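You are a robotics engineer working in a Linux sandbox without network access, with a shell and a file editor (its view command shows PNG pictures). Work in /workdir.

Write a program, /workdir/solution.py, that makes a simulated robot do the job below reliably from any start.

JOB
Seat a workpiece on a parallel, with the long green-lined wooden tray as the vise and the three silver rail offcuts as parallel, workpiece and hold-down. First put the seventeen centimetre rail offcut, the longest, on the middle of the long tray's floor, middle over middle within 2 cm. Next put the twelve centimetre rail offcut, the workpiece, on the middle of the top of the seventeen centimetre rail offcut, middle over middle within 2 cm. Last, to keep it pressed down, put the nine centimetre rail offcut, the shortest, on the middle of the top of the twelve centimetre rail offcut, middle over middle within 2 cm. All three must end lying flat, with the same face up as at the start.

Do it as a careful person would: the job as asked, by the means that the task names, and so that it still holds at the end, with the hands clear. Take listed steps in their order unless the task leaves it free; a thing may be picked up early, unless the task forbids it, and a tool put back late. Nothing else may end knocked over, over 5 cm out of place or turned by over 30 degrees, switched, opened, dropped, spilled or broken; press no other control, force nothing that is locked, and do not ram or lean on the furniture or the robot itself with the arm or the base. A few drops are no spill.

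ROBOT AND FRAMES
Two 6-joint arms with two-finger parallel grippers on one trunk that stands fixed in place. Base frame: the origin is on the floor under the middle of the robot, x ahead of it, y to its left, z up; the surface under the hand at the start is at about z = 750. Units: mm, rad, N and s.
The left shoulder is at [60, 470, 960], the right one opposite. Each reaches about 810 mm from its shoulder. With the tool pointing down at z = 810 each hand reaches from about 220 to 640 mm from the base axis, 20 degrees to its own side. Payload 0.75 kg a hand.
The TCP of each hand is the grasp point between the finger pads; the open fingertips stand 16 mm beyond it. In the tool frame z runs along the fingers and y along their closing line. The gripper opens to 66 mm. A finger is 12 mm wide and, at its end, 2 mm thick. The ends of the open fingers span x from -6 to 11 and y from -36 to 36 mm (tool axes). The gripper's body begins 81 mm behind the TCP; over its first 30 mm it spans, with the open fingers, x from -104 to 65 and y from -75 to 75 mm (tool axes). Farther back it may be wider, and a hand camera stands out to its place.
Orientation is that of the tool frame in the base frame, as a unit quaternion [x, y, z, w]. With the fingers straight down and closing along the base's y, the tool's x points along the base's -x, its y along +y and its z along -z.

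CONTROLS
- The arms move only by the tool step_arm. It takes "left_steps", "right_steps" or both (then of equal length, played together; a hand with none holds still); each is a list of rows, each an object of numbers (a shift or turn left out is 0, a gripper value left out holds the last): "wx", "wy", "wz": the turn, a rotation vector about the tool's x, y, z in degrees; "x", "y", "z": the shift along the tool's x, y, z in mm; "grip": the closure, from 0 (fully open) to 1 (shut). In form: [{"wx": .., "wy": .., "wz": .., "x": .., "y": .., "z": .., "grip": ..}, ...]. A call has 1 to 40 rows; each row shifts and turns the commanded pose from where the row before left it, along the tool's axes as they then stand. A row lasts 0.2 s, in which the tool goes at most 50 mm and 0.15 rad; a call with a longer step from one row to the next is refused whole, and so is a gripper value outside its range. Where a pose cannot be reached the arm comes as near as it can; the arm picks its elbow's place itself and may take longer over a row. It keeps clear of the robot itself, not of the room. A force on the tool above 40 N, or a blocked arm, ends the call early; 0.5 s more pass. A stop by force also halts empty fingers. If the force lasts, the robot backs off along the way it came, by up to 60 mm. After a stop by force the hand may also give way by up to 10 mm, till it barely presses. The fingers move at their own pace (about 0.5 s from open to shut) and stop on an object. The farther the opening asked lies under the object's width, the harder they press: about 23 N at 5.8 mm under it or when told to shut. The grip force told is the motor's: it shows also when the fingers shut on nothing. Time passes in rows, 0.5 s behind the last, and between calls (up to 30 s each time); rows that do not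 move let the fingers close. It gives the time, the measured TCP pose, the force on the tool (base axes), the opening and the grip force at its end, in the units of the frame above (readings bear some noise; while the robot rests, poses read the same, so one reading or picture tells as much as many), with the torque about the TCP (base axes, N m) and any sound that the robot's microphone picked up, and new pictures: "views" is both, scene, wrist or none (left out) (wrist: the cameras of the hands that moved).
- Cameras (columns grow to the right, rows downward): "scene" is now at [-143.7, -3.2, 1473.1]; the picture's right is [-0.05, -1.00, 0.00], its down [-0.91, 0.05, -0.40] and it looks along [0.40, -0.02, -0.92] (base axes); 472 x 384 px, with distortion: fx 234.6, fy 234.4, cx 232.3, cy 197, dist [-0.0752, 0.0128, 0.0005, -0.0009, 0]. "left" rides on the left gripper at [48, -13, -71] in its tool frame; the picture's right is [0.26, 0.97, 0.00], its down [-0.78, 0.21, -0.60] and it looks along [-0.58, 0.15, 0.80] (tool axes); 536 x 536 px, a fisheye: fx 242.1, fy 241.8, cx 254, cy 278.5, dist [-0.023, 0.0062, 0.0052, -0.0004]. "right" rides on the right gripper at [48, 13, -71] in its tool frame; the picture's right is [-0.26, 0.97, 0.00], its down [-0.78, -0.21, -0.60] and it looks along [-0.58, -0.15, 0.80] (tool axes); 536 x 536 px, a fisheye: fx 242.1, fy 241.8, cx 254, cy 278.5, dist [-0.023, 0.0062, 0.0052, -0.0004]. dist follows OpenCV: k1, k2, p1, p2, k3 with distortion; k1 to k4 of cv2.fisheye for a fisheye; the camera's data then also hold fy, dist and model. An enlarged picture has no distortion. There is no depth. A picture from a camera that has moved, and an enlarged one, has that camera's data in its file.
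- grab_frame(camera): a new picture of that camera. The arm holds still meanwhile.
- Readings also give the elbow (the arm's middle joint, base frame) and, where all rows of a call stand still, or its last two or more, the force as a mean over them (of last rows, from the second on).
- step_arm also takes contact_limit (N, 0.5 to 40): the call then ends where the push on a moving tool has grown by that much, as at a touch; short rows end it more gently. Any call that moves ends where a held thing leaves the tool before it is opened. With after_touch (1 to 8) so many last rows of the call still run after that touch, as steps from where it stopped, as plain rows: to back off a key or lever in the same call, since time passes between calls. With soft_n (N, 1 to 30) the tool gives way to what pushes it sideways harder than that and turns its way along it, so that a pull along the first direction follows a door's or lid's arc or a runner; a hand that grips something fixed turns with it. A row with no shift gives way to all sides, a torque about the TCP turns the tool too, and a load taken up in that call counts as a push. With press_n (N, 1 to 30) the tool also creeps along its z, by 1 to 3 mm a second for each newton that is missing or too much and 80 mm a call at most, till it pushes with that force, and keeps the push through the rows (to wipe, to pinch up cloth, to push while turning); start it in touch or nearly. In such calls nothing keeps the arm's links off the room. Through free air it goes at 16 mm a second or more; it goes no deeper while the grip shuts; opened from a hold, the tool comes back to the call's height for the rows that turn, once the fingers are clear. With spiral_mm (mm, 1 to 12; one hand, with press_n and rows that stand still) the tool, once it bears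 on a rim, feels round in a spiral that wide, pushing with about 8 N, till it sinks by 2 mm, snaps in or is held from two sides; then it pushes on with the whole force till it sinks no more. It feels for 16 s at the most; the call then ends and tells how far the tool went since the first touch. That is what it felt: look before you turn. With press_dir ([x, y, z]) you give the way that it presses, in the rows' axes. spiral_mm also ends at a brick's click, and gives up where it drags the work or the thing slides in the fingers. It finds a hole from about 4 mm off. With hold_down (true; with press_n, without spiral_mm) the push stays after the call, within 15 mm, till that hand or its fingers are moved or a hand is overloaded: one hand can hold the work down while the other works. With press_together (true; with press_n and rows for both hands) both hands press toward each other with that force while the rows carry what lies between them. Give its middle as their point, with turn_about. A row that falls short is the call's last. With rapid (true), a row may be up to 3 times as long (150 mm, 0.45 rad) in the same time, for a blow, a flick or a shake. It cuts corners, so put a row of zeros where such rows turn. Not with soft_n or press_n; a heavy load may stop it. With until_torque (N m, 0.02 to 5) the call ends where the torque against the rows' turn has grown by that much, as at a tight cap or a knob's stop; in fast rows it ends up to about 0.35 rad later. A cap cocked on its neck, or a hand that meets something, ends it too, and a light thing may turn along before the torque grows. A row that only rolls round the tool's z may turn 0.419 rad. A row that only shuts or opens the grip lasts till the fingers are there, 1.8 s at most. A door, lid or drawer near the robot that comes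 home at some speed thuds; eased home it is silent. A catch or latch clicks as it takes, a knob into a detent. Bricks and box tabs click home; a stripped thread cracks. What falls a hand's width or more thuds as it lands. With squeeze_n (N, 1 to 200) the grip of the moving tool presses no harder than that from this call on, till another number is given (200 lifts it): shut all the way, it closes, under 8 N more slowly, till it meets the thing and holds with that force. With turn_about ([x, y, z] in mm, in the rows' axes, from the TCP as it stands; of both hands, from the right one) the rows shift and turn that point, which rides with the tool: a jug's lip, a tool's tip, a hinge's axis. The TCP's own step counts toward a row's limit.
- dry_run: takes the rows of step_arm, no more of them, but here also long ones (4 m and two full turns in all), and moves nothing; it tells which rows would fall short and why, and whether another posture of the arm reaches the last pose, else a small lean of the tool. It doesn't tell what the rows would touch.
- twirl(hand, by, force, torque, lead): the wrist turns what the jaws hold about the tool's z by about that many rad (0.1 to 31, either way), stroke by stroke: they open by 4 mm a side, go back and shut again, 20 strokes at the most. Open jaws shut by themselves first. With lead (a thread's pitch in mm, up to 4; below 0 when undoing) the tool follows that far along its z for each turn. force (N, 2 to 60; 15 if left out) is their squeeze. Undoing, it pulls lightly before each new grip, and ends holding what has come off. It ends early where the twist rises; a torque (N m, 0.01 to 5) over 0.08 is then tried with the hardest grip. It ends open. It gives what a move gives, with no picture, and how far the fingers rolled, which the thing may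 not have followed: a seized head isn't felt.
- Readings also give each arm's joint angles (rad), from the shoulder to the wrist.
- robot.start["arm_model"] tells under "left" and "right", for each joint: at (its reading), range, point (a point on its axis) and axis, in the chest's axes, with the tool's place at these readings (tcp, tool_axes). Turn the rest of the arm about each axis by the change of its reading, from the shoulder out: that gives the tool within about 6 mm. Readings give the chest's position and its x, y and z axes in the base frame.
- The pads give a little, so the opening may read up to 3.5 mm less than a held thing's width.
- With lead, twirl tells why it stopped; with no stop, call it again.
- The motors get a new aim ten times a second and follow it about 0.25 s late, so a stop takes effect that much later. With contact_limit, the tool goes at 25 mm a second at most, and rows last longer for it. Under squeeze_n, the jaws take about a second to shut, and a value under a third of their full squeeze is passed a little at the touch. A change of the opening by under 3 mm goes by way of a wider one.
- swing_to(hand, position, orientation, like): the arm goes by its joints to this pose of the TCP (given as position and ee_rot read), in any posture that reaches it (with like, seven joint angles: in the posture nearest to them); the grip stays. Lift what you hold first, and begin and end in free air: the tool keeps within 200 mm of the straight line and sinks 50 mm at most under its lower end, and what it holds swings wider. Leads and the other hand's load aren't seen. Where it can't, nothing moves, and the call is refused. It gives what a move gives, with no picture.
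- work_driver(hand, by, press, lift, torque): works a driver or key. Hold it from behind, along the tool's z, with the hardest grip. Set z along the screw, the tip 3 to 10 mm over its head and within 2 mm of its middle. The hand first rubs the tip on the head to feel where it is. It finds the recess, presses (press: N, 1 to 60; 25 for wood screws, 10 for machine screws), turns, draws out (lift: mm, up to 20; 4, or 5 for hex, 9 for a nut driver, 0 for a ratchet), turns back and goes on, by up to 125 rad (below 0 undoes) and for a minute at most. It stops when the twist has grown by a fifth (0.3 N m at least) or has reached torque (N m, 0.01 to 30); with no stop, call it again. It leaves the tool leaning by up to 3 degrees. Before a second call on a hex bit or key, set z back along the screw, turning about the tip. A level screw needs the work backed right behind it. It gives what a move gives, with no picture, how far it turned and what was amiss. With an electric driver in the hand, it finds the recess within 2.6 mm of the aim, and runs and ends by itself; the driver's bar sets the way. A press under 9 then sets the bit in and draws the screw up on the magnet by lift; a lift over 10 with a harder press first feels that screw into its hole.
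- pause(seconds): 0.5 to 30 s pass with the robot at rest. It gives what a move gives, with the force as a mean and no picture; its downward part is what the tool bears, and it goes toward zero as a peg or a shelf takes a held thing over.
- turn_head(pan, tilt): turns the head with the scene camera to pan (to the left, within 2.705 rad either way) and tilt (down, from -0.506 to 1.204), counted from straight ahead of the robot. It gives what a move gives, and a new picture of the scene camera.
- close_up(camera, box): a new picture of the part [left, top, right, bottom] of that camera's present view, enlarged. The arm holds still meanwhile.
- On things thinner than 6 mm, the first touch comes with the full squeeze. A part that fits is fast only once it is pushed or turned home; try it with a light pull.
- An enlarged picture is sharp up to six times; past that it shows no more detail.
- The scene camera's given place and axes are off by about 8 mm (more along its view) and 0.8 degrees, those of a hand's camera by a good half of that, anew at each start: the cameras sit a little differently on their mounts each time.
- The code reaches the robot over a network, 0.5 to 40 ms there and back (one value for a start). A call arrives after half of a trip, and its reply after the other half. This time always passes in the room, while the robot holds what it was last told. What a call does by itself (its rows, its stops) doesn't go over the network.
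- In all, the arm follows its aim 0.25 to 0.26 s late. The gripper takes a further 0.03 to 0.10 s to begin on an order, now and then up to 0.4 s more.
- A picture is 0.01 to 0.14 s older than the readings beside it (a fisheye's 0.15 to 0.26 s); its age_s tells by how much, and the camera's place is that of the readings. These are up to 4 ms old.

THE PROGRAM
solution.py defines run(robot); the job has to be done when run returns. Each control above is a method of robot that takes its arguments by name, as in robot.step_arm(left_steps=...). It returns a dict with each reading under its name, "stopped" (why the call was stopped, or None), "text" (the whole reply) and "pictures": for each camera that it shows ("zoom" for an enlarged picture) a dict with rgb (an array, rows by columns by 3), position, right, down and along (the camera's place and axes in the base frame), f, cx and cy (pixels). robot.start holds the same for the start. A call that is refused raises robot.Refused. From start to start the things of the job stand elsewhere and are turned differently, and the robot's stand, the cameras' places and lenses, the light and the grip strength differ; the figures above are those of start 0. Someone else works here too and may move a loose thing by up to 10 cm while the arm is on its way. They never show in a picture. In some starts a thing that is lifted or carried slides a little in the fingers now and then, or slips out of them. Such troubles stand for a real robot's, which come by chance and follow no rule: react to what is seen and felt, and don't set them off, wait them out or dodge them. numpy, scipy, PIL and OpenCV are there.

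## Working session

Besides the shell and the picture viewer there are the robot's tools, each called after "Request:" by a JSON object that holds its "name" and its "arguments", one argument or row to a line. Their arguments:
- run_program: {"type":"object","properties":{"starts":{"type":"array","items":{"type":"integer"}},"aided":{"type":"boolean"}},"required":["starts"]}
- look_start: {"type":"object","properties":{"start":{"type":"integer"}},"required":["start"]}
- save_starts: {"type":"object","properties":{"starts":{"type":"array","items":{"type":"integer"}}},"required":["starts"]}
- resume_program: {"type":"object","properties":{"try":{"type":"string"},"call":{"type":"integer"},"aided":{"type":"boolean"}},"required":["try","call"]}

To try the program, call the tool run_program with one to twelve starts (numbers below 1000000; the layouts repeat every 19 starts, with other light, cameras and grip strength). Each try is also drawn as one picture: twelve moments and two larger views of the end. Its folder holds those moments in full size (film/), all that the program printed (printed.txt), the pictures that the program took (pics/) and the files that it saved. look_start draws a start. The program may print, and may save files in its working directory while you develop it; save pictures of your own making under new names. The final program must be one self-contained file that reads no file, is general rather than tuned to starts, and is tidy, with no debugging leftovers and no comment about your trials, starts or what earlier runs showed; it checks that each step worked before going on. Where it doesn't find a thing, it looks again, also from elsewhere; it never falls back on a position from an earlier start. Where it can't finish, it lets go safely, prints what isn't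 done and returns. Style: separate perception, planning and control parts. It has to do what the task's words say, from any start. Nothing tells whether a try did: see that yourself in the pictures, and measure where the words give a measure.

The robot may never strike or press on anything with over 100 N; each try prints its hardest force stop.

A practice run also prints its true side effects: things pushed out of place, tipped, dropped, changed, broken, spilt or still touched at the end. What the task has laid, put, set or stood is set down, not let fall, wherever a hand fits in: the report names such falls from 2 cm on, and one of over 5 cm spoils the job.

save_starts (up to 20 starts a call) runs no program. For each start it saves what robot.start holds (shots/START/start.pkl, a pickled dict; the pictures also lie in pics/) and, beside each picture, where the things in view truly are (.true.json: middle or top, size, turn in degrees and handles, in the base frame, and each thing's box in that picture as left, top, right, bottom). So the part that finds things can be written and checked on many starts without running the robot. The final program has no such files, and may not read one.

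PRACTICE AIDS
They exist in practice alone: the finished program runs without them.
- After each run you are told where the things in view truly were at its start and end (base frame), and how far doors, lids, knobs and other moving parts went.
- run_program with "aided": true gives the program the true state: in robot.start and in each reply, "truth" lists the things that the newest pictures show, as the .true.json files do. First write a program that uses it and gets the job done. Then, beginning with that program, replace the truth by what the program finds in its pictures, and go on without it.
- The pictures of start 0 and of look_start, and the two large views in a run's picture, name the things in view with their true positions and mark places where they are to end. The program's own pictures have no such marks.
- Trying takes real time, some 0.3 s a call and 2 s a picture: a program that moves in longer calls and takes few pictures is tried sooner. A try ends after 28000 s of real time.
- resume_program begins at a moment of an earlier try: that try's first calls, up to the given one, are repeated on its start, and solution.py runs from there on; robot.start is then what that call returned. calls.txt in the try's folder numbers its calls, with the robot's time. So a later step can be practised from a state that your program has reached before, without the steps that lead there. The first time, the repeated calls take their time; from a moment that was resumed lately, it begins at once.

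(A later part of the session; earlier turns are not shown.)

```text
truly, at the end (base frame, mm): seventeen centimetre rail offcut middle [335.0, -25.0, 768.0], turned 0.0 degrees; capture tray top [333.0, -27.0, 755.0], turned -180.0 degrees; twelve centimetre rail offcut middle [335.0, -24.0, 793.0], turned 0.0 degrees; nine centimetre rail offcut middle [334.0, -23.0, 818.0], turned -179.0 degrees; weighing tray middle [430.0, 370.0, 758.0], turned -90.0 degrees; clock reset button middle [521.0, -337.0, 771.0], slid to -0.0 (shut 0.0, open 3.0); clock rocker middle [569.0, -320.0, 813.0], turned to -6.0 degrees (shut -6.0, open 6.0); clock start button middle [521.0, -298.0, 771.0], slid to -0.0 (shut 0.0, open 3.0); clock minutes button middle [521.0, -259.0, 771.0], slid to -0.0 (shut 0.0, open 3.0); chess clock middle [563.0, -320.0, 779.0], turned -90.0 degrees; kitchen scale tare button middle [564.0, 315.0, 769.0], slid to -0.0 (shut 0.0, open 2.0); battery lid middle [610.0, -320.0, 778.0], turned to -0.0 degrees (shut 0.0, open 88.0); sponge middle [550.0, 215.0, 766.0]; eraser middle [515.0, -185.0, 756.0], turned -15.0 degrees; black king middle [608.0, -613.0, 834.0], turned -96.0 degrees; kitchen scale middle [650.0, 370.0, 759.0], turned -90.0 degrees
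truly, parts that move: clock rocker turns from -6 (shut) to 6 (open) degrees: -6 at the start, -6 to -6 on the way, -6 at the end; clock reset button slides from 0 (shut) to 3 (open) mm: -0 at the start, -0 to -0 on the way, -0 at the end; clock start button slides from 0 (shut) to 3 (open) mm: -0 at the start, -0 to -0 on the way, -0 at the end; battery lid turns from 0 (shut) to 88 (open) degrees: -0 at the start, -0 to -0 on the way, -0 at the end; battery lid catch slides from 0 (shut) to 9 (open) mm: 0 at the start, 0 to 0 on the way, 0 at the end; clock minutes button slides from 0 (shut) to 3 (open) mm: -0 at the start, -0 to -0 on the way, -0 at the end; clock power switch slides from 0 (shut) to 14 (open) mm: 14 at the start, 14 to 14 on the way, 14 at the end; kitchen scale tare button slides from 0 (shut) to 2 (open) mm: -0 at the start, -0 to -0 on the way, -0 at the end
The three rails are stacked in the middle of the tray.

start 116: the program ran to its end; ended at 283 s after 179 calls; force stops 0; side effects: none; picture: runs/056_start116/film.png
truly, at the start (base frame, mm): seventeen centimetre rail offcut middle [323.0, -74.0, 763.0], turned 0.0 degrees; capture tray top [491.0, -25.0, 755.0], turned -2.0 degrees; twelve centimetre rail offcut middle [404.0, -244.0, 763.0], turned -90.0 degrees; nine centimetre rail offcut middle [432.0, 181.0, 763.0], turned -90.0 degrees; capture tray middle [491.0, -25.0, 758.0], turned -2.0 degrees; sponge middle [600.0, 215.0, 766.0]; eraser middle [565.0, -185.0, 756.0], turned -15.0 degrees; weighing tray middle [480.0, 370.0, 758.0], turned -90.0 degrees; score card middle [610.0, -90.0, 750.0], turned -86.0 degrees; clock rocker middle [619.0, -320.0, 813.0], turned to -6.0 degrees (shut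 -6.0, open 6.0); kitchen scale tare button middle [614.0, 315.0, 769.0], slid to -0.0 (shut 0.0, open 2.0); chess clock middle [613.0, -320.0, 779.0], turned -90.0 degrees
truly, at the end (base frame, mm): seventeen centimetre rail offcut middle [490.0, -25.0, 768.0], turned -2.0 degrees; capture tray top [491.0, -25.0, 755.0], turned -2.0 degrees; twelve centimetre rail offcut middle [491.0, -23.0, 793.0], turned 179.0 degrees; nine centimetre rail offcut middle [488.0, -25.0, 818.0], turned 179.0 degrees; weighing tray middle [480.0, 370.0, 758.0], turned -90.0 degrees; clock rocker middle [619.0, -320.0, 813.0], turned to -6.0 degrees (shut -6.0, open 6.0); chess clock middle [613.0, -320.0, 779.0], turned -90.0 degrees; kitchen scale tare button middle [614.0, 315.0, 769.0], slid to -0.0 (shut 0.0, open 2.0); eraser middle [565.0, -185.0, 756.0], turned -15.0 degrees; sponge middle [600.0, 215.0, 766.0]
truly, parts that move: clock rocker turns from -6 (shut) to 6 (open) degrees: -6 at the start, -6 to -6 on the way, -6 at the end; kitchen scale tare button slides from 0 (shut) to 2 (open) mm: -0 at the start, -0 to -0 on the way, -0 at the end; clock start button slides from 0 (shut) to 3 (open) mm: -0 at the start, -0 to -0 on the way, -0 at the end; clock minutes button slides from 0 (shut) to 3 (open) mm: -0 at the start, -0 to -0 on the way, -0 at the end; clock power switch slides from 0 (shut) to 14 (open) mm: 14 at the start, 14 to 14 on the way, 14 at the end; clock reset button slides from 0 (shut) to 3 (open) mm: -0 at the start, -0 to -0 on the way, -0 at the end; battery lid catch slides from 0 (shut) to 9 (open) mm: 0 at the start, 0 to 0 on the way, 0 at the end; ink pad lid turns from 0 (shut) to 130 (open) degrees: -0 at the start, -0 to -0 on the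 way, -0 at the end
The three rails are stacked in the middle of the tray.

start 117: the program ran to its end; ended at 316 s after 198 calls; force stops 0; side effects: none; picture: runs/056_start117/film.png
truly, at the start (base frame, mm): seventeen centimetre rail offcut middle [253.0, 27.0, 763.0], turned 0.0 degrees; capture tray top [376.0, -114.0, 755.0], turned -6.0 degrees; twelve centimetre rail offcut middle [263.0, -292.0, 763.0], turned -90.0 degrees; nine centimetre rail offcut middle [412.0, 327.0, 763.0], turned -90.0 degrees; capture tray middle [376.0, -114.0, 758.0], turned -6.0 degrees; clock minutes button middle [521.0, -209.0, 771.0], slid to -0.0 (shut 0.0, open 3.0); eraser middle [515.0, -135.0, 756.0], turned -15.0 degrees; clock start button middle [521.0, -248.0, 771.0], slid to -0.0 (shut 0.0, open 3.0); clock rocker middle [569.0, -270.0, 813.0], turned to -6.0 degrees (shut -6.0, open 6.0); clock reset button middle [521.0, -287.0, 771.0], slid to -0.0 (shut 0.0, open 3.0); clock power switch middle [521.0, -335.0, 772.0], slid to 14.0 (shut 0.0, open 14.0); chess clock middle [563.0, -270.0, 779.0], turned -90.0 degrees; score card middle [560.0, -40.0, 750.0], turned -86.0 degrees; sponge middle [550.0, 265.0, 766.0]; battery lid middle [610.0, -270.0, 778.0], turned to -0.0 degrees (shut 0.0, open 88.0); rubber stamp middle [670.0, 90.0, 789.0], turned -80.0 degrees
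truly, at the end (base frame, mm): seventeen centimetre rail offcut middle [378.0, -110.0, 768.0], turned -6.0 degrees; capture tray top [376.0, -114.0, 755.0], turned -6.0 degrees; twelve centimetre rail offcut middle [378.0, -111.0, 793.0], turned -6.0 degrees; nine centimetre rail offcut middle [378.0, -109.0, 818.0], turned 174.0 degrees; weighing tray middle [430.0, 420.0, 758.0], turned -90.0 degrees; clock rocker middle [569.0, -270.0, 813.0], turned to -6.0 degrees (shut -6.0, open 6.0); kitchen scale tare button middle [564.0, 365.0, 769.0], slid to -0.0 (shut 0.0, open 2.0); sponge middle [550.0, 265.0, 766.0]; chess clock middle [563.0, -270.0, 779.0], turned -90.0 degrees; capture tray middle [376.0, -114.0, 758.0], turned -6.0 degrees; black king middle [608.0, -563.0, 834.0], turned -96.0 degrees; battery lid middle [610.0, -270.0, 778.0], turned to -0.0 degrees (shut 0.0, open 88.0); eraser middle [515.0, -135.0, 756.0], turned -15.0 degrees; black pawn middle [663.0, -512.0, 813.0], turned -90.0 degrees; kitchen scale middle [650.0, 420.0, 759.0], turned -90.0 degrees
truly, parts that move: clock minutes button slides from 0 (shut) to 3 (open) mm: -0 at the start, -0 to -0 on the way, -0 at the end; clock start button slides from 0 (shut) to 3 (open) mm: -0 at the start, -0 to -0 on the way, -0 at the end; clock rocker turns from -6 (shut) to 6 (open) degrees: -6 at the start, -6 to -6 on the way, -6 at the end; clock reset button slides from 0 (shut) to 3 (open) mm: -0 at the start, -0 to -0 on the way, -0 at the end; clock power switch slides from 0 (shut) to 14 (open) mm: 14 at the start, 14 to 14 on the way, 14 at the end; battery lid turns from 0 (shut) to 88 (open) degrees: -0 at the start, -0 to -0 on the way, -0 at the end; battery lid catch slides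 from 0 (shut) to 9 (open) mm: 0 at the start, 0 to 0 on the way, 0 at the end; kitchen scale tare button slides from 0 (shut) to 2 (open) mm: -0 at the start, -0 to -0 on the way, -0 at the end
Setback: the rail is not seen under the hand.
The three rails are stacked in the middle of the tray.

start 118: the program ran to its end; ended at 240 s after 154 calls; force stops 0; side effects: none; picture: runs/056_start118/film.png
truly, at the start (base frame, mm): seventeen centimetre rail offcut middle [235.0, -58.0, 763.0], turned 0.0 degrees; capture tray top [380.0, -50.0, 755.0], turned 0.0 degrees; twelve centimetre rail offcut middle [290.0, -374.0, 763.0], turned -90.0 degrees; nine centimetre rail offcut middle [267.0, 185.0, 763.0], turned -90.0 degrees; clock rocker middle [569.0, -320.0, 813.0], turned to -6.0 degrees (shut -6.0, open 6.0); clock power switch middle [521.0, -385.0, 772.0], slid to 14.0 (shut 0.0, open 14.0); clock reset button middle [521.0, -337.0, 771.0], slid to -0.0 (shut 0.0, open 3.0); clock start button middle [521.0, -298.0, 771.0], slid to -0.0 (shut 0.0, open 3.0); chess clock middle [563.0, -320.0, 779.0], turned -90.0 degrees; clock minutes button middle [521.0, -259.0, 771.0], slid to -0.0 (shut 0.0, open 3.0); battery lid catch middle [616.0, -358.0, 781.0], slid to 0.0 (shut 0.0, open 9.0); battery lid middle [610.0, -320.0, 778.0], turned to -0.0 degrees (shut 0.0, open 88.0); capture tray middle [380.0, -50.0, 758.0], turned 0.0 degrees; eraser middle [515.0, -185.0, 756.0], turned -15.0 degrees; black king middle [608.0, -613.0, 834.0], turned -96.0 degrees; black pawn middle [663.0, -562.0, 813.0], turned -90.0 degrees
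truly, at the end (base frame, mm): seventeen centimetre rail offcut middle [381.0, -48.0, 768.0], turned 0.0 degrees; capture tray top [380.0, -50.0, 755.0], turned 0.0 degrees; twelve centimetre rail offcut middle [382.0, -46.0, 793.0], turned -180.0 degrees; nine centimetre rail offcut middle [381.0, -44.0, 818.0], turned 0.0 degrees; weighing tray middle [430.0, 370.0, 758.0], turned -90.0 degrees; clock rocker middle [569.0, -320.0, 813.0], turned to -6.0 degrees (shut -6.0, open 6.0); kitchen scale tare button middle [564.0, 315.0, 769.0], slid to -0.0 (shut 0.0, open 2.0); chess clock middle [563.0, -320.0, 779.0], turned -90.0 degrees; sponge middle [550.0, 215.0, 766.0]; battery lid middle [610.0, -320.0, 778.0], turned to -0.0 degrees (shut 0.0, open 88.0); eraser middle [515.0, -185.0, 756.0], turned -15.0 degrees; black king middle [608.0, -613.0, 834.0], turned -96.0 degrees; kitchen scale middle [650.0, 370.0, 759.0], turned -90.0 degrees
truly, parts that move: clock rocker turns from -6 (shut) to 6 (open) degrees: -6 at the start, -6 to -6 on the way, -6 at the end; clock power switch slides from 0 (shut) to 14 (open) mm: 14 at the start, 14 to 14 on the way, 14 at the end; clock reset button slides from 0 (shut) to 3 (open) mm: -0 at the start, -0 to -0 on the way, -0 at the end; clock start button slides from 0 (shut) to 3 (open) mm: -0 at the start, -0 to -0 on the way, -0 at the end; clock minutes button slides from 0 (shut) to 3 (open) mm: -0 at the start, -0 to -0 on the way, -0 at the end; battery lid catch slides from 0 (shut) to 9 (open) mm: 0 at the start, 0 to 0 on the way, 0 at the end; battery lid turns from 0 (shut) to 88 (open) degrees: -0 at the start, -0 to -0 on the way, -0 at the end; kitchen scale tare button slides from 0 (shut) to 2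 (open) mm: -0 at the start, -0 to -0 on the way, -0 at the end
Setback: the rail is not seen under the hand.
The three rails are stacked in the middle of the tray.

start 119: the program ran to its end; ended at 200 s after 127 calls; force stops 0; side effects: none; picture: runs/056_start119/film.png
truly, at the start (base frame, mm): seventeen centimetre rail offcut middle [257.0, -127.0, 763.0], turned 0.0 degrees; capture tray top [380.0, -8.0, 755.0], turned -176.0 degrees; twelve centimetre rail offcut middle [317.0, -301.0, 763.0], turned -90.0 degrees; nine centimetre rail offcut middle [307.0, 242.0, 763.0], turned -90.0 degrees; capture tray middle [380.0, -8.0, 758.0], turned -176.0 degrees; clock minutes button middle [521.0, -259.0, 771.0], slid to -0.0 (shut 0.0, open 3.0); clock start button middle [521.0, -298.0, 771.0], slid to -0.0 (shut 0.0, open 3.0); eraser middle [515.0, -185.0, 756.0], turned -15.0 degrees; clock rocker middle [569.0, -320.0, 813.0], turned to -6.0 degrees (shut -6.0, open 6.0); clock reset button middle [521.0, -337.0, 771.0], slid to -0.0 (shut 0.0, open 3.0); sponge middle [550.0, 215.0, 766.0]; chess clock middle [563.0, -320.0, 779.0], turned -90.0 degrees; clock power switch middle [521.0, -385.0, 772.0], slid to 14.0 (shut 0.0, open 14.0); score card middle [560.0, -90.0, 750.0], turned -86.0 degrees; battery lid middle [610.0, -320.0, 778.0], turned to -0.0 degrees (shut 0.0, open 88.0); weighing tray middle [430.0, 370.0, 758.0], turned -90.0 degrees
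truly, at the end (base frame, mm): seventeen centimetre rail offcut middle [381.0, -6.0, 768.0], turned 5.0 degrees; capture tray top [380.0, -8.0, 755.0], turned -176.0 degrees; twelve centimetre rail offcut middle [383.0, -7.0, 793.0], turned 4.0 degrees; nine centimetre rail offcut middle [381.0, -9.0, 818.0], turned 4.0 degrees; weighing tray middle [430.0, 370.0, 758.0], turned -90.0 degrees; clock rocker middle [569.0, -320.0, 813.0], turned to -6.0 degrees (shut -6.0, open 6.0); clock minutes button middle [521.0, -259.0, 771.0], slid to -0.0 (shut 0.0, open 3.0); chess clock middle [563.0, -320.0, 779.0], turned -90.0 degrees; kitchen scale tare button middle [564.0, 315.0, 769.0], slid to -0.0 (shut 0.0, open 2.0); sponge middle [550.0, 215.0, 766.0]; battery lid middle [610.0, -320.0, 778.0], turned to -0.0 degrees (shut 0.0, open 88.0); eraser middle [515.0, -185.0, 756.0], turned -15.0 degrees; black king middle [608.0, -613.0, 834.0], turned -96.0 degrees; kitchen scale middle [650.0, 370.0, 759.0], turned -90.0 degrees
truly, parts that move: clock minutes button slides from 0 (shut) to 3 (open) mm: -0 at the start, -0 to -0 on the way, -0 at the end; clock start button slides from 0 (shut) to 3 (open) mm: -0 at the start, -0 to -0 on the way, -0 at the end; clock rocker turns from -6 (shut) to 6 (open) degrees: -6 at the start, -6 to -6 on the way, -6 at the end; clock reset button slides from 0 (shut) to 3 (open) mm: -0 at the start, -0 to -0 on the way, -0 at the end; clock power switch slides from 0 (shut) to 14 (open) mm: 14 at the start, 14 to 14 on the way, 14 at the end; battery lid turns from 0 (shut) to 88 (open) degrees: -0 at the start, -0 to -0 on the way, -0 at the end; kitchen scale tare button slides from 0 (shut) to 2 (open) mm: -0 at the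 start, -0 to -0 on the way, -0 at the end; battery lid catch slides from 0 (shut) to 9 (open) mm: 0 at the start, 0 to 0 on the way, 0 at the end
The three rails are stacked in the middle of the tray.

start 120: the program ran to its end; ended at 272 s after 175 calls; force stops 0; side effects: none; picture: runs/056_start120/film.png
truly, at the start (base frame, mm): seventeen centimetre rail offcut middle [283.0, -133.0, 763.0], turned 0.0 degrees; capture tray top [386.0, -120.0, 755.0], turned 5.0 degrees; twelve centimetre rail offcut middle [370.0, -307.0, 763.0], turned -90.0 degrees; nine centimetre rail offcut middle [378.0, 134.0, 763.0], turned -90.0 degrees; clock rocker middle [569.0, -320.0, 813.0], turned to -6.0 degrees (shut -6.0, open 6.0); clock reset button middle [521.0, -337.0, 771.0], slid to -0.0 (shut 0.0, open 3.0); clock start button middle [521.0, -298.0, 771.0], slid to -0.0 (shut 0.0, open 3.0); clock power switch middle [521.0, -385.0, 772.0], slid to 14.0 (shut 0.0, open 14.0); clock minutes button middle [521.0, -259.0, 771.0], slid to -0.0 (shut 0.0, open 3.0); chess clock middle [563.0, -320.0, 779.0], turned -90.0 degrees; battery lid middle [610.0, -320.0, 778.0], turned to -0.0 degrees (shut 0.0, open 88.0); eraser middle [515.0, -185.0, 756.0], turned -15.0 degrees; capture tray middle [386.0, -120.0, 758.0], turned 5.0 degrees; score card middle [560.0, -90.0, 750.0], turned -86.0 degrees; black king middle [608.0, -613.0, 834.0], turned -96.0 degrees; pencil middle [635.0, -90.0, 754.0], turned -96.0 degrees
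truly, at the end (base frame, mm): seventeen centimetre rail offcut middle [387.0, -119.0, 768.0], turned 5.0 degrees; capture tray top [386.0, -120.0, 755.0], turned 5.0 degrees; twelve centimetre rail offcut middle [389.0, -119.0, 793.0], turned 6.0 degrees; nine centimetre rail offcut middle [388.0, -118.0, 818.0], turned -174.0 degrees; weighing tray middle [430.0, 370.0, 758.0], turned -90.0 degrees; clock reset button middle [521.0, -337.0, 771.0], slid to -0.0 (shut 0.0, open 3.0); clock rocker middle [569.0, -320.0, 813.0], turned to -6.0 degrees (shut -6.0, open 6.0); clock minutes button middle [521.0, -259.0, 771.0], slid to -0.0 (shut 0.0, open 3.0); chess clock middle [563.0, -320.0, 779.0], turned -90.0 degrees; kitchen scale tare button middle [564.0, 315.0, 769.0], slid to -0.0 (shut 0.0, open 2.0); capture tray middle [386.0, -120.0, 758.0], turned 5.0 degrees; battery lid middle [610.0, -320.0, 778.0], turned to -0.0 degrees (shut 0.0, open 88.0); eraser middle [515.0, -185.0, 756.0], turned -15.0 degrees; sponge middle [550.0, 215.0, 766.0]; black king middle [608.0, -613.0, 834.0], turned -96.0 degrees; kitchen scale middle [650.0, 370.0, 759.0], turned -90.0 degrees
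truly, parts that move: clock rocker turns from -6 (shut) to 6 (open) degrees: -6 at the start, -6 to -6 on the way, -6 at the end; clock reset button slides from 0 (shut) to 3 (open) mm: -0 at the start, -0 to -0 on the way, -0 at the end; clock start button slides from 0 (shut) to 3 (open) mm: -0 at the start, -0 to -0 on the way, -0 at the end; clock power switch slides from 0 (shut) to 14 (open) mm: 14 at the start, 14 to 14 on the way, 14 at the end; clock minutes button slides from 0 (shut) to 3 (open) mm: -0 at the start, -0 to -0 on the way, -0 at the end; battery lid turns from 0 (shut) to 88 (open) degrees: -0 at the start, -0 to -0 on the way, -0 at the end; battery lid catch slides from 0 (shut) to 9 (open) mm: 0 at the start, 0 to 0 on the way, 0 at the end; kitchen scale tare button slides from 0 (shut) to 2 (open) mm: -0 at the start, -0 to -0 on the way, -0 at the end
The three rails are stacked in the middle of the tray.

start 121: the program ran to its end; ended at 220 s after 141 calls; force stops 0; side effects: none; picture: runs/056_start121/film.png
truly, at the start (base frame, mm): seventeen centimetre rail offcut middle [325.0, -51.0, 763.0], turned 0.0 degrees; capture tray top [422.0, 9.0, 755.0], turned 178.0 degrees; twelve centimetre rail offcut middle [473.0, -235.0, 763.0], turned -90.0 degrees; nine centimetre rail offcut middle [333.0, 233.0, 763.0], turned -90.0 degrees; capture tray middle [422.0, 9.0, 758.0], turned 178.0 degrees; sponge middle [600.0, 315.0, 766.0]; clock start button middle [571.0, -198.0, 771.0], slid to -0.0 (shut 0.0, open 3.0); clock minutes button middle [571.0, -159.0, 771.0], slid to -0.0 (shut 0.0, open 3.0); clock reset button middle [571.0, -237.0, 771.0], slid to -0.0 (shut 0.0, open 3.0); score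 card middle [610.0, 10.0, 750.0], turned -86.0 degrees; clock rocker middle [619.0, -220.0, 813.0], turned to -6.0 degrees (shut -6.0, open 6.0); eraser middle [565.0, -85.0, 756.0], turned -15.0 degrees; chess clock middle [613.0, -220.0, 779.0], turned -90.0 degrees; rubber stamp middle [720.0, 140.0, 789.0], turned -80.0 degrees; pencil middle [685.0, 10.0, 754.0], turned -96.0 degrees; weighing tray middle [480.0, 470.0, 758.0], turned -90.0 degrees
truly, at the end (base frame, mm): seventeen centimetre rail offcut middle [423.0, 9.0, 768.0], turned -1.0 degrees; capture tray top [422.0, 9.0, 755.0], turned 178.0 degrees; twelve centimetre rail offcut middle [423.0, 10.0, 793.0], turned -1.0 degrees; nine centimetre rail offcut middle [422.0, 11.0, 818.0], turned 179.0 degrees; weighing tray middle [480.0, 470.0, 758.0], turned -90.0 degrees; clock reset button middle [571.0, -237.0, 771.0], slid to -0.0 (shut 0.0, open 3.0); sponge middle [600.0, 315.0, 766.0]; kitchen scale tare button middle [614.0, 415.0, 769.0], slid to -0.0 (shut 0.0, open 2.0); clock rocker middle [619.0, -220.0, 813.0], turned to -6.0 degrees (shut -6.0, open 6.0); black king middle [658.0, -513.0, 834.0], turned -96.0 degrees; chess clock middle [613.0, -220.0, 779.0], turned -90.0 degrees
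truly, parts that move: clock start button slides from 0 (shut) to 3 (open) mm: -0 at the start, -0 to -0 on the way, -0 at the end; clock minutes button slides from 0 (shut) to 3 (open) mm: -0 at the start, -0 to -0 on the way, -0 at the end; clock reset button slides from 0 (shut) to 3 (open) mm: -0 at the start, -0 to -0 on the way, -0 at the end; clock rocker turns from -6 (shut) to 6 (open) degrees: -6 at the start, -6 to -6 on the way, -6 at the end; battery lid turns from 0 (shut) to 88 (open) degrees: -0 at the start, -0 to -0 on the way, -0 at the end; clock power switch slides from 0 (shut) to 14 (open) mm: 14 at the start, 14 to 14 on the way, 14 at the end; kitchen scale tare button slides from 0 (shut) to 2 (open) mm: -0 at the start, -0 to -0 on the way, -0 at the end; ink pad lid turns from 0 (shut) to 130 (open) degrees: -0 at the start, -0 to -0 on the way, -0 at the end
The three rails are stacked in the middle of the tray.

start 122: the program ran to its end; ended at 432 s after 228 calls; force stops 0; side effects: none; picture: runs/056_start122/film.png
truly, at the start (base frame, mm): seventeen centimetre rail offcut middle [234.0, -20.0, 763.0], turned 0.0 degrees; capture tray top [353.0, -62.0, 755.0], turned -174.0 degrees; twelve centimetre rail offcut middle [293.0, -224.0, 763.0], turned -90.0 degrees; nine centimetre rail offcut middle [277.0, 216.0, 763.0], turned -90.0 degrees; clock rocker middle [569.0, -270.0, 813.0], turned to -6.0 degrees (shut -6.0, open 6.0); clock start button middle [521.0, -248.0, 771.0], slid to -0.0 (shut 0.0, open 3.0); clock minutes button middle [521.0, -209.0, 771.0], slid to -0.0 (shut 0.0, open 3.0); clock reset button middle [521.0, -287.0, 771.0], slid to -0.0 (shut 0.0, open 3.0); clock power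 switch middle [521.0, -335.0, 772.0], slid to 14.0 (shut 0.0, open 14.0); chess clock middle [563.0, -270.0, 779.0], turned -90.0 degrees; eraser middle [515.0, -135.0, 756.0], turned -15.0 degrees; battery lid middle [610.0, -270.0, 778.0], turned to -0.0 degrees (shut 0.0, open 88.0); capture tray middle [353.0, -62.0, 758.0], turned -174.0 degrees; score card middle [560.0, -40.0, 750.0], turned -86.0 degrees; sponge middle [550.0, 265.0, 766.0]; pencil middle [635.0, -40.0, 754.0], turned -96.0 degrees
truly, at the end (base frame, mm): seventeen centimetre rail offcut middle [358.0, -61.0, 768.0], turned 5.0 degrees; capture tray top [357.0, -62.0, 755.0], turned -175.0 degrees; twelve centimetre rail offcut middle [348.0, -61.0, 793.0], turned 7.0 degrees; nine centimetre rail offcut middle [353.0, -61.0, 818.0], turned -174.0 degrees; weighing tray middle [430.0, 420.0, 758.0], turned -90.0 degrees; clock rocker middle [569.0, -270.0, 813.0], turned to -6.0 degrees (shut -6.0, open 6.0); kitchen scale tare button middle [564.0, 365.0, 769.0], slid to -0.0 (shut 0.0, open 2.0); sponge middle [550.0, 265.0, 766.0]; chess clock middle [563.0, -270.0, 779.0], turned -90.0 degrees; black king middle [608.0, -563.0, 834.0], turned -96.0 degrees; battery lid middle [610.0, -270.0, 778.0], turned to -0.0 degrees (shut 0.0, open 88.0); black pawn middle [663.0, -512.0, 813.0], turned -90.0 degrees; eraser middle [515.0, -135.0, 756.0], turned -15.0 degrees; kitchen scale middle [650.0, 420.0, 759.0], turned -90.0 degrees; capture tray middle [357.0, -62.0, 758.0], turned -175.0 degrees
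truly, parts that move: clock rocker turns from -6 (shut) to 6 (open) degrees: -6 at the start, -6 to -6 on the way, -6 at the end; clock start button slides from 0 (shut) to 3 (open) mm: -0 at the start, -0 to -0 on the way, -0 at the end; clock minutes button slides from 0 (shut) to 3 (open) mm: -0 at the start, -0 to -0 on the way, -0 at the end; clock reset button slides from 0 (shut) to 3 (open) mm: -0 at the start, -0 to -0 on the way, -0 at the end; clock power switch slides from 0 (shut) to 14 (open) mm: 14 at the start, 14 to 14 on the way, 14 at the end; battery lid turns from 0 (shut) to 88 (open) degrees: -0 at the start, -0 to -0 on the way, -0 at the end; battery lid catch slides from 0 (shut) to 9 (open) mm: 0 at the start, 0 to 0 on the way, 0 at the end; kitchen scale tare button slides from 0 (shut) to 2 (open) mm: -0 at the start, -0 to -0 on the way, -0 at the end
Setback: the rail is not seen under the hand.
Setback: the left arm was stopped (stopped in row 29 (left hand): the held thing left the tool; the commanded pose is now the measured one).
Setback: the right arm does not reach [278.  89. 840.].
Setback: the right arm was stopped (stopped in row 11 (right hand): the held thing left the tool; the commanded pose is now the measured one).
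The three rails are stacked in the middle of the tray.
Not confirmed: that a rail which fell has the same face up; its faces look alike.

start 123: the program ran to its end; ended at 348 s after 199 calls; force stops 0; side effects: none; picture: runs/056_start123/film.png
truly, at the start (base frame, mm): seventeen centimetre rail offcut middle [229.0, -77.0, 763.0], turned 0.0 degrees; capture tray top [444.0, -42.0, 755.0], turned -1.0 degrees; twelve centimetre rail offcut middle [426.0, -291.0, 763.0], turned -90.0 degrees; nine centimetre rail offcut middle [321.0, 144.0, 763.0], turned -90.0 degrees; clock minutes button middle [521.0, -309.0, 771.0], slid to -0.0 (shut 0.0, open 3.0); eraser middle [515.0, -235.0, 756.0], turned -15.0 degrees; clock start button middle [521.0, -348.0, 771.0], slid to -0.0 (shut 0.0, open 3.0); clock rocker middle [569.0, -370.0, 813.0], turned to -6.0 degrees (shut -6.0, open 6.0); clock reset button middle [521.0, -387.0, 771.0], slid to -0.0 (shut 0.0, open 3.0); chess clock middle [563.0, -370.0, 779.0], turned -90.0 degrees; score card middle [560.0, -140.0, 750.0], turned -86.0 degrees; clock power switch middle [521.0, -435.0, 772.0], slid to 14.0 (shut 0.0, open 14.0); capture tray middle [444.0, -42.0, 758.0], turned -1.0 degrees; battery lid middle [610.0, -370.0, 778.0], turned to -0.0 degrees (shut 0.0, open 88.0); battery lid catch middle [616.0, -408.0, 781.0], slid to 0.0 (shut 0.0, open 9.0); pencil middle [635.0, -140.0, 754.0], turned -96.0 degrees
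truly, at the end (base frame, mm): seventeen centimetre rail offcut middle [444.0, -43.0, 768.0], turned 0.0 degrees; capture tray top [444.0, -42.0, 755.0], turned -1.0 degrees; twelve centimetre rail offcut middle [445.0, -43.0, 793.0], turned -1.0 degrees; nine centimetre rail offcut middle [446.0, -44.0, 818.0], turned -1.0 degrees; weighing tray middle [430.0, 320.0, 758.0], turned -90.0 degrees; clock reset button middle [521.0, -387.0, 771.0], slid to -0.0 (shut 0.0, open 3.0); clock start button middle [521.0, -348.0, 771.0], slid to -0.0 (shut 0.0, open 3.0); clock rocker middle [569.0, -370.0, 813.0], turned to -6.0 degrees (shut -6.0, open 6.0); chess clock middle [563.0, -370.0, 779.0], turned -90.0 degrees; eraser middle [515.0, -235.0, 756.0], turned -15.0 degrees; kitchen scale tare button middle [564.0, 265.0, 769.0], slid to -0.0 (shut 0.0, open 2.0); battery lid middle [610.0, -370.0, 778.0], turned to -0.0 degrees (shut 0.0, open 88.0); sponge middle [550.0, 165.0, 766.0]; kitchen scale middle [650.0, 320.0, 759.0], turned -90.0 degrees
truly, parts that move: clock minutes button slides from 0 (shut) to 3 (open) mm: -0 at the start, -0 to -0 on the way, -0 at the end; clock start button slides from 0 (shut) to 3 (open) mm: -0 at the start, -0 to -0 on the way, -0 at the end; clock rocker turns from -6 (shut) to 6 (open) degrees: -6 at the start, -6 to -6 on the way, -6 at the end; clock reset button slides from 0 (shut) to 3 (open) mm: -0 at the start, -0 to -0 on the way, -0 at the end; clock power switch slides from 0 (shut) to 14 (open) mm: 14 at the start, 14 to 14 on the way, 14 at the end; battery lid turns from 0 (shut) to 88 (open) degrees: -0 at the start, -0 to -0 on the way, -0 at the end; battery lid catch slides from 0 (shut) to 9 (open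) mm: 0 at the start, 0 to 0 on the way, 0 at the end; kitchen scale tare button slides from 0 (shut) to 2 (open) mm: -0 at the start, -0 to -0 on the way, -0 at the end
Setback: the right arm was stopped (stopped in row 5 (right hand): the held thing left the tool; the commanded pose is now the measured one).
Setback: the rail has slid to the fingertips.
Setback: the left arm was stopped (stopped in row 2 (left hand): the held thing left the tool; the commanded pose is now the measured one).
The three rails are stacked in the middle of the tray.
Not confirmed: that a rail which fell has the same face up; its faces look alike.
```

```bash
cd /workdir; md5sum solution.py dev/final_v15.py; cat dev/tiltcheck.py; for s in 112 122 123; do echo "== $s"; tail -n 2 runs/056_start$s/calls.txt | cut -c1-200; done; ls runs | tail -n 14
```

```text
9f3e71133cdc925371966c4e505b02f2  solution.py
9f3e71133cdc925371966c4e505b02f2  dev/final_v15.py
def run(robot):
    reply = robot.grab_frame(camera="scene")
    for thing in reply["truth"]:
        if "rail" in thing["name"]:
            print("CHECK", thing["name"].split()[0], thing.get("centre"), "yaw", thing.get("yaw"), "tilt", thing.get("tilt"))
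== 112
209 364.2 s swing_to
210 365.3 s step_arm
== 122
227 430.5 s swing_to
228 431.6 s step_arm
== 123
198 346.9 s swing_to
199 348.1 s step_arm
054_start89
055_start79
056_start112
056_start113
056_start114
056_start115
056_start116
056_start117
056_start118
056_start119
056_start120
056_start121
056_start122
056_start123
```

View /workdir/runs/056_start122/film.png

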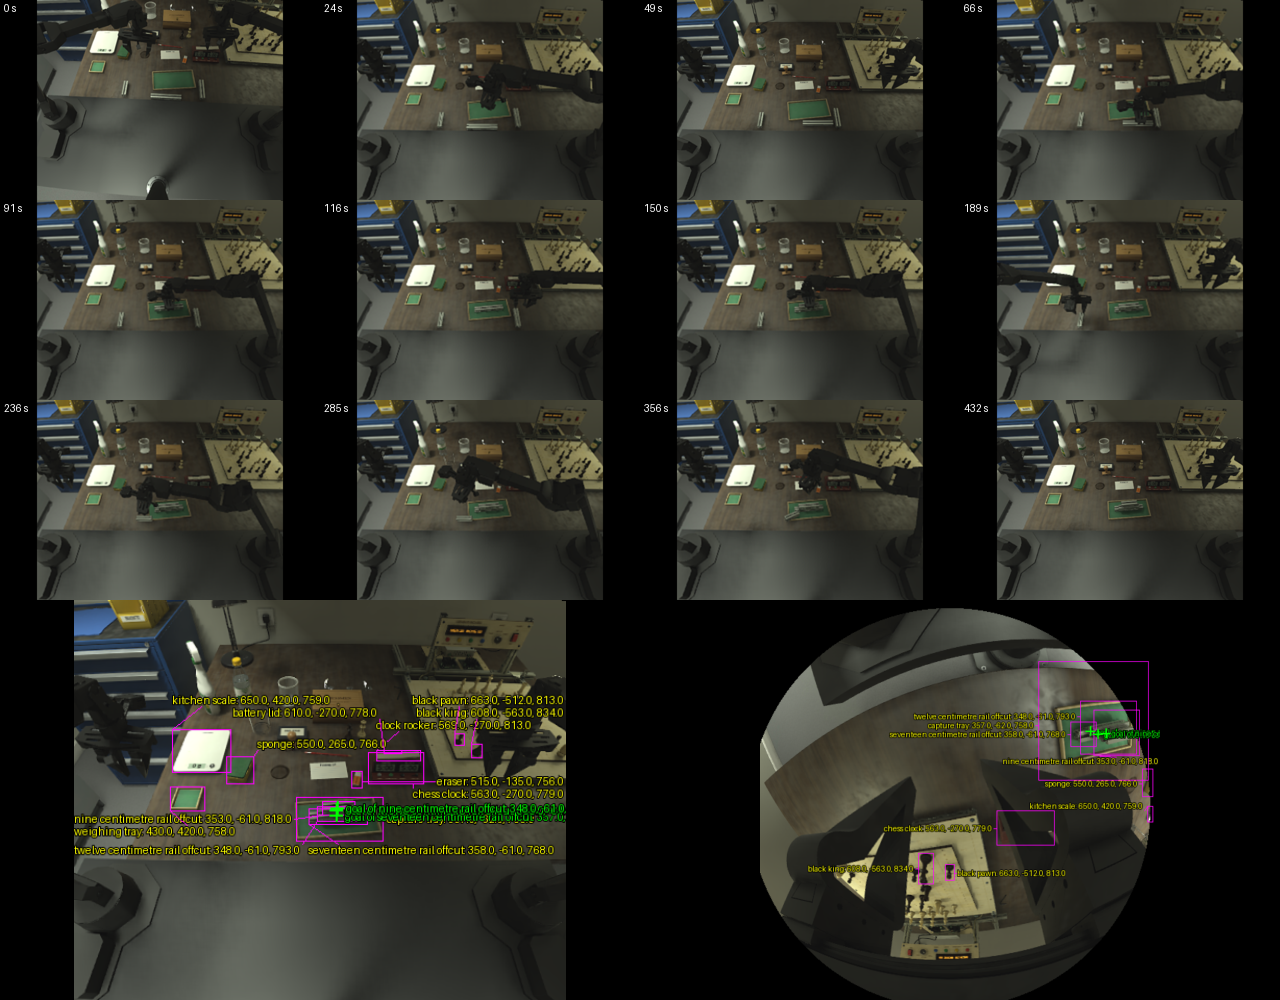

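```bash
cd /workdir; cp dev/tiltcheck.py solution.py
```

```text
(no output)
```

Request:
{"name": "resume_program", "arguments": {
  "try": "056_start112",
  "call": 210,
  "aided": true
}}

```text
start 112: the program ran to its end; ended at 365 s after 1 calls; force stops 0; side effects: none; picture: runs/057_start112/film.png
truly, at the start (base frame, mm): seventeen centimetre rail offcut middle [288.0, -83.0, 763.0], turned 0.0 degrees; capture tray top [380.0, 0.0, 755.0], turned 0.0 degrees; twelve centimetre rail offcut middle [403.0, -174.0, 763.0], turned -90.0 degrees; nine centimetre rail offcut middle [423.0, 239.0, 763.0], turned -90.0 degrees; capture tray middle [380.0, 0.0, 758.0], turned 0.0 degrees; sponge middle [550.0, 265.0, 766.0]; score card middle [560.0, -40.0, 750.0], turned -86.0 degrees; eraser middle [515.0, -135.0, 756.0], turned -15.0 degrees; clock minutes button middle [521.0, -209.0, 771.0], slid to -0.0 (shut 0.0, open 3.0); rubber stamp middle [670.0, 90.0, 789.0], turned -80.0 degrees; clock start button middle [521.0, -248.0, 771.0], slid to -0.0 (shut 0.0, open 3.0); weighing tray middle [430.0, 420.0, 758.0], turned -90.0 degrees; clock rocker middle [569.0, -270.0, 813.0], turned to -6.0 degrees (shut -6.0, open 6.0); pencil middle [635.0, -40.0, 754.0], turned -96.0 degrees; clock reset button middle [521.0, -287.0, 771.0], slid to -0.0 (shut 0.0, open 3.0); chess clock middle [563.0, -270.0, 779.0], turned -90.0 degrees
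truly, at the end (base frame, mm): seventeen centimetre rail offcut middle [380.0, -2.0, 768.0], turned 0.0 degrees; capture tray top [380.0, -2.0, 755.0], turned 0.0 degrees; twelve centimetre rail offcut middle [382.0, 0.0, 793.0], turned 1.0 degrees; nine centimetre rail offcut middle [383.0, -2.0, 818.0], turned -179.0 degrees; weighing tray middle [430.0, 420.0, 758.0], turned -90.0 degrees; clock power switch middle [521.0, -335.0, 772.0], slid to 14.0 (shut 0.0, open 14.0); clock reset button middle [521.0, -287.0, 771.0], slid to -0.0 (shut 0.0, open 3.0); clock rocker middle [569.0, -270.0, 813.0], turned to -6.0 degrees (shut -6.0, open 6.0); clock start button middle [521.0, -248.0, 771.0], slid to -0.0 (shut 0.0, open 3.0); sponge middle [550.0, 265.0, 766.0]; clock minutes button middle [521.0, -209.0, 771.0], slid to -0.0 (shut 0.0, open 3.0); chess clock middle [563.0, -270.0, 779.0], turned -90.0 degrees; black king middle [608.0, -563.0, 834.0], turned -96.0 degrees; battery lid middle [610.0, -270.0, 778.0], turned to -0.0 degrees (shut 0.0, open 88.0); black pawn middle [663.0, -512.0, 813.0], turned -90.0 degrees; eraser middle [515.0, -135.0, 756.0], turned -15.0 degrees
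truly, parts that move: clock minutes button slides from 0 (shut) to 3 (open) mm: -0 at the start, -0 to -0 on the way, -0 at the end; clock start button slides from 0 (shut) to 3 (open) mm: -0 at the start, -0 to -0 on the way, -0 at the end; clock rocker turns from -6 (shut) to 6 (open) degrees: -6 at the start, -6 to -6 on the way, -6 at the end; clock reset button slides from 0 (shut) to 3 (open) mm: -0 at the start, -0 to -0 on the way, -0 at the end; clock power switch slides from 0 (shut) to 14 (open) mm: 14 at the start, 14 to 14 on the way, 14 at the end; battery lid turns from 0 (shut) to 88 (open) degrees: -0 at the start, -0 to -0 on the way, -0 at the end; ink pad lid turns from 0 (shut) to 130 (open) degrees: -0 at the start, -0 to -0 on the way, -0 at the end
CHECK seventeen [380.0, -2.0, 768.0] yaw 0.0 tilt 0
CHECK twelve [382.0, 0.0, 793.0] yaw 1.0 tilt 0
CHECK nine [383.0, -2.0, 818.0] yaw -179.0 tilt 0
```

Request:
{"name": "resume_program", "arguments": {
  "try": "056_start122",
  "call": 228,
  "aided": true
}}

```text
start 122: the program ran to its end; ended at 432 s after 1 calls; force stops 0; side effects: none; picture: runs/058_start122/film.png
truly, at the start (base frame, mm): seventeen centimetre rail offcut middle [234.0, -20.0, 763.0], turned 0.0 degrees; capture tray top [353.0, -62.0, 755.0], turned -174.0 degrees; twelve centimetre rail offcut middle [293.0, -224.0, 763.0], turned -90.0 degrees; nine centimetre rail offcut middle [277.0, 216.0, 763.0], turned -90.0 degrees; clock rocker middle [569.0, -270.0, 813.0], turned to -6.0 degrees (shut -6.0, open 6.0); clock start button middle [521.0, -248.0, 771.0], slid to -0.0 (shut 0.0, open 3.0); clock minutes button middle [521.0, -209.0, 771.0], slid to -0.0 (shut 0.0, open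 3.0); clock reset button middle [521.0, -287.0, 771.0], slid to -0.0 (shut 0.0, open 3.0); clock power switch middle [521.0, -335.0, 772.0], slid to 14.0 (shut 0.0, open 14.0); chess clock middle [563.0, -270.0, 779.0], turned -90.0 degrees; eraser middle [515.0, -135.0, 756.0], turned -15.0 degrees; battery lid middle [610.0, -270.0, 778.0], turned to -0.0 degrees (shut 0.0, open 88.0); capture tray middle [353.0, -62.0, 758.0], turned -174.0 degrees; score card middle [560.0, -40.0, 750.0], turned -86.0 degrees; sponge middle [550.0, 265.0, 766.0]; pencil middle [635.0, -40.0, 754.0], turned -96.0 degrees
truly, at the end (base frame, mm): seventeen centimetre rail offcut middle [358.0, -61.0, 768.0], turned 5.0 degrees; capture tray top [357.0, -62.0, 755.0], turned -175.0 degrees; twelve centimetre rail offcut middle [348.0, -61.0, 793.0], turned 7.0 degrees; nine centimetre rail offcut middle [353.0, -61.0, 818.0], turned -174.0 degrees; weighing tray middle [430.0, 420.0, 758.0], turned -90.0 degrees; clock rocker middle [569.0, -270.0, 813.0], turned to -6.0 degrees (shut -6.0, open 6.0); sponge middle [550.0, 265.0, 766.0]; chess clock middle [563.0, -270.0, 779.0], turned -90.0 degrees; black king middle [608.0, -563.0, 834.0], turned -96.0 degrees; battery lid middle [610.0, -270.0, 778.0], turned to -0.0 degrees (shut 0.0, open 88.0); black pawn middle [663.0, -512.0, 813.0], turned -90.0 degrees; eraser middle [515.0, -135.0, 756.0], turned -15.0 degrees; kitchen scale middle [650.0, 420.0, 759.0], turned -90.0 degrees; capture tray middle [357.0, -62.0, 758.0], turned -175.0 degrees
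truly, parts that move: clock rocker turns from -6 (shut) to 6 (open) degrees: -6 at the start, -6 to -6 on the way, -6 at the end; clock start button slides from 0 (shut) to 3 (open) mm: -0 at the start, -0 to -0 on the way, -0 at the end; clock minutes button slides from 0 (shut) to 3 (open) mm: -0 at the start, -0 to -0 on the way, -0 at the end; clock reset button slides from 0 (shut) to 3 (open) mm: -0 at the start, -0 to -0 on the way, -0 at the end; clock power switch slides from 0 (shut) to 14 (open) mm: 14 at the start, 14 to 14 on the way, 14 at the end; battery lid turns from 0 (shut) to 88 (open) degrees: -0 at the start, -0 to -0 on the way, -0 at the end
CHECK seventeen [358.0, -61.0, 768.0] yaw 5.0 tilt 0
CHECK twelve [348.0, -61.0, 793.0] yaw 7.0 tilt 0
CHECK nine [353.0, -61.0, 818.0] yaw -174.0 tilt 0
```

Request:
{"name": "resume_program", "arguments": {
  "try": "056_start123",
  "call": 199,
  "aided": true
}}

```text
start 123: the program ran to its end; ended at 348 s after 1 calls; force stops 0; side effects: none; picture: runs/059_start123/film.png
truly, at the start (base frame, mm): seventeen centimetre rail offcut middle [229.0, -77.0, 763.0], turned 0.0 degrees; capture tray top [444.0, -42.0, 755.0], turned -1.0 degrees; twelve centimetre rail offcut middle [426.0, -291.0, 763.0], turned -90.0 degrees; nine centimetre rail offcut middle [321.0, 144.0, 763.0], turned -90.0 degrees; clock minutes button middle [521.0, -309.0, 771.0], slid to -0.0 (shut 0.0, open 3.0); eraser middle [515.0, -235.0, 756.0], turned -15.0 degrees; clock start button middle [521.0, -348.0, 771.0], slid to -0.0 (shut 0.0, open 3.0); clock rocker middle [569.0, -370.0, 813.0], turned to -6.0 degrees (shut -6.0, open 6.0); clock reset button middle [521.0, -387.0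, 771.0], slid to -0.0 (shut 0.0, open 3.0); chess clock middle [563.0, -370.0, 779.0], turned -90.0 degrees; score card middle [560.0, -140.0, 750.0], turned -86.0 degrees; clock power switch middle [521.0, -435.0, 772.0], slid to 14.0 (shut 0.0, open 14.0); capture tray middle [444.0, -42.0, 758.0], turned -1.0 degrees; battery lid middle [610.0, -370.0, 778.0], turned to -0.0 degrees (shut 0.0, open 88.0); battery lid catch middle [616.0, -408.0, 781.0], slid to 0.0 (shut 0.0, open 9.0); pencil middle [635.0, -140.0, 754.0], turned -96.0 degrees
truly, at the end (base frame, mm): seventeen centimetre rail offcut middle [444.0, -43.0, 768.0], turned 0.0 degrees; capture tray top [444.0, -42.0, 755.0], turned -1.0 degrees; twelve centimetre rail offcut middle [445.0, -43.0, 793.0], turned -1.0 degrees; nine centimetre rail offcut middle [446.0, -44.0, 818.0], turned -1.0 degrees; weighing tray middle [430.0, 320.0, 758.0], turned -90.0 degrees; clock reset button middle [521.0, -387.0, 771.0], slid to -0.0 (shut 0.0, open 3.0); clock power switch middle [521.0, -435.0, 772.0], slid to 14.0 (shut 0.0, open 14.0); clock start button middle [521.0, -348.0, 771.0], slid to -0.0 (shut 0.0, open 3.0); clock rocker middle [569.0, -370.0, 813.0], turned to -6.0 degrees (shut -6.0, open 6.0); clock minutes button middle [521.0, -309.0, 771.0], slid to -0.0 (shut 0.0, open 3.0); chess clock middle [563.0, -370.0, 779.0], turned -90.0 degrees; eraser middle [515.0, -235.0, 756.0], turned -15.0 degrees; kitchen scale tare button middle [564.0, 265.0, 769.0], slid to -0.0 (shut 0.0, open 2.0); battery lid middle [610.0, -370.0, 778.0], turned to -0.0 degrees (shut 0.0, open 88.0); sponge middle [550.0, 165.0, 766.0]; kitchen scale middle [650.0, 320.0, 759.0], turned -90.0 degrees
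truly, parts that move: clock minutes button slides from 0 (shut) to 3 (open) mm: -0 at the start, -0 to -0 on the way, -0 at the end; clock start button slides from 0 (shut) to 3 (open) mm: -0 at the start, -0 to -0 on the way, -0 at the end; clock rocker turns from -6 (shut) to 6 (open) degrees: -6 at the start, -6 to -6 on the way, -6 at the end; clock reset button slides from 0 (shut) to 3 (open) mm: -0 at the start, -0 to -0 on the way, -0 at the end; clock power switch slides from 0 (shut) to 14 (open) mm: 14 at the start, 14 to 14 on the way, 14 at the end; battery lid turns from 0 (shut) to 88 (open) degrees: -0 at the start, -0 to -0 on the way, -0 at the end; battery lid catch slides from 0 (shut) to 9 (open) mm: 0 at the start, 0 to 0 on the way, 0 at the end; ink pad lid turns from 0 (shut) to 130 (open) degrees: -0 at the start, -0 to -0 on the way, -0 at the end
CHECK seventeen [444.0, -43.0, 768.0] yaw 0.0 tilt 0
CHECK twelve [445.0, -43.0, 793.0] yaw -1.0 tilt 0
CHECK nine [446.0, -44.0, 818.0] yaw -1.0 tilt 0
```

```bash
cd /workdir; cp dev/final_v15.py solution.py; md5sum solution.py
```

```text
9f3e71133cdc925371966c4e505b02f2  solution.py
```

```bash
cd /workdir; md5sum solution.py dev/final_v15.py; ls runs/056_start122 runs/056_start122/pics | head -120; sed -n '95,228p' runs/056_start122/calls.txt | cut -c1-110 | paste - - - | column -t | cut -c1-150
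```

```text
9f3e71133cdc925371966c4e505b02f2  solution.py
9f3e71133cdc925371966c4e505b02f2  dev/final_v15.py
runs/056_start122:
calls.txt
film
film.png
pics
printed.txt
solution.py

runs/056_start122/pics:
000_left.json
000_left.png
000_right.json
000_right.png
000_scene.json
000_scene.png
008_scene.json
008_scene.png
009_zoom.json
009_zoom.png
010_zoom.json
010_zoom.png
011_zoom.json
011_zoom.png
014_right.json
014_right.png
016_right.json
016_right.png
019_right.json
019_right.png
021_right.json
021_right.png
027_right.json
027_right.png
033_scene.json
033_scene.png
034_zoom.json
034_zoom.png
035_zoom.json
035_zoom.png
036_zoom.json
036_zoom.png
039_right.json
039_right.png
041_right.json
041_right.png
046_right.json
046_right.png
050_right.json
050_right.png
055_right.json
055_right.png
061_right.json
061_right.png
064_right.json
064_right.png
069_right.json
069_right.png
082_right.json
082_right.png
086_right.json
086_right.png
092_right.json
092_right.png
095_right.json
095_right.png
100_right.json
100_right.png
106_right.json
106_right.png
109_right.json
109_right.png
112_right.json
112_right.png
125_right.json
125_right.png
131_left.json
131_left.png
134_left.json
134_left.png
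139_left.json
139_left.png
142_left.json
142_left.png
146_left.json
146_left.png
152_left.json
152_left.png
162_right.json
162_right.png
164_right.json
164_right.png
169_right.json
169_right.png
173_scene.json
173_scene.png
174_zoom.json
174_zoom.png
175_zoom.json
175_zoom.png
176_zoom.json
176_zoom.png
178_left.json
178_left.png
183_right.json
183_right.png
185_right.json
185_right.png
188_right.json
188_right.png
192_right.json
192_right.png
198_right.json
198_right.png
200_right.json
200_right.png
202_right.json
202_right.png
207_right.json
207_right.png
212_right.jsonbash: column: command not found
```

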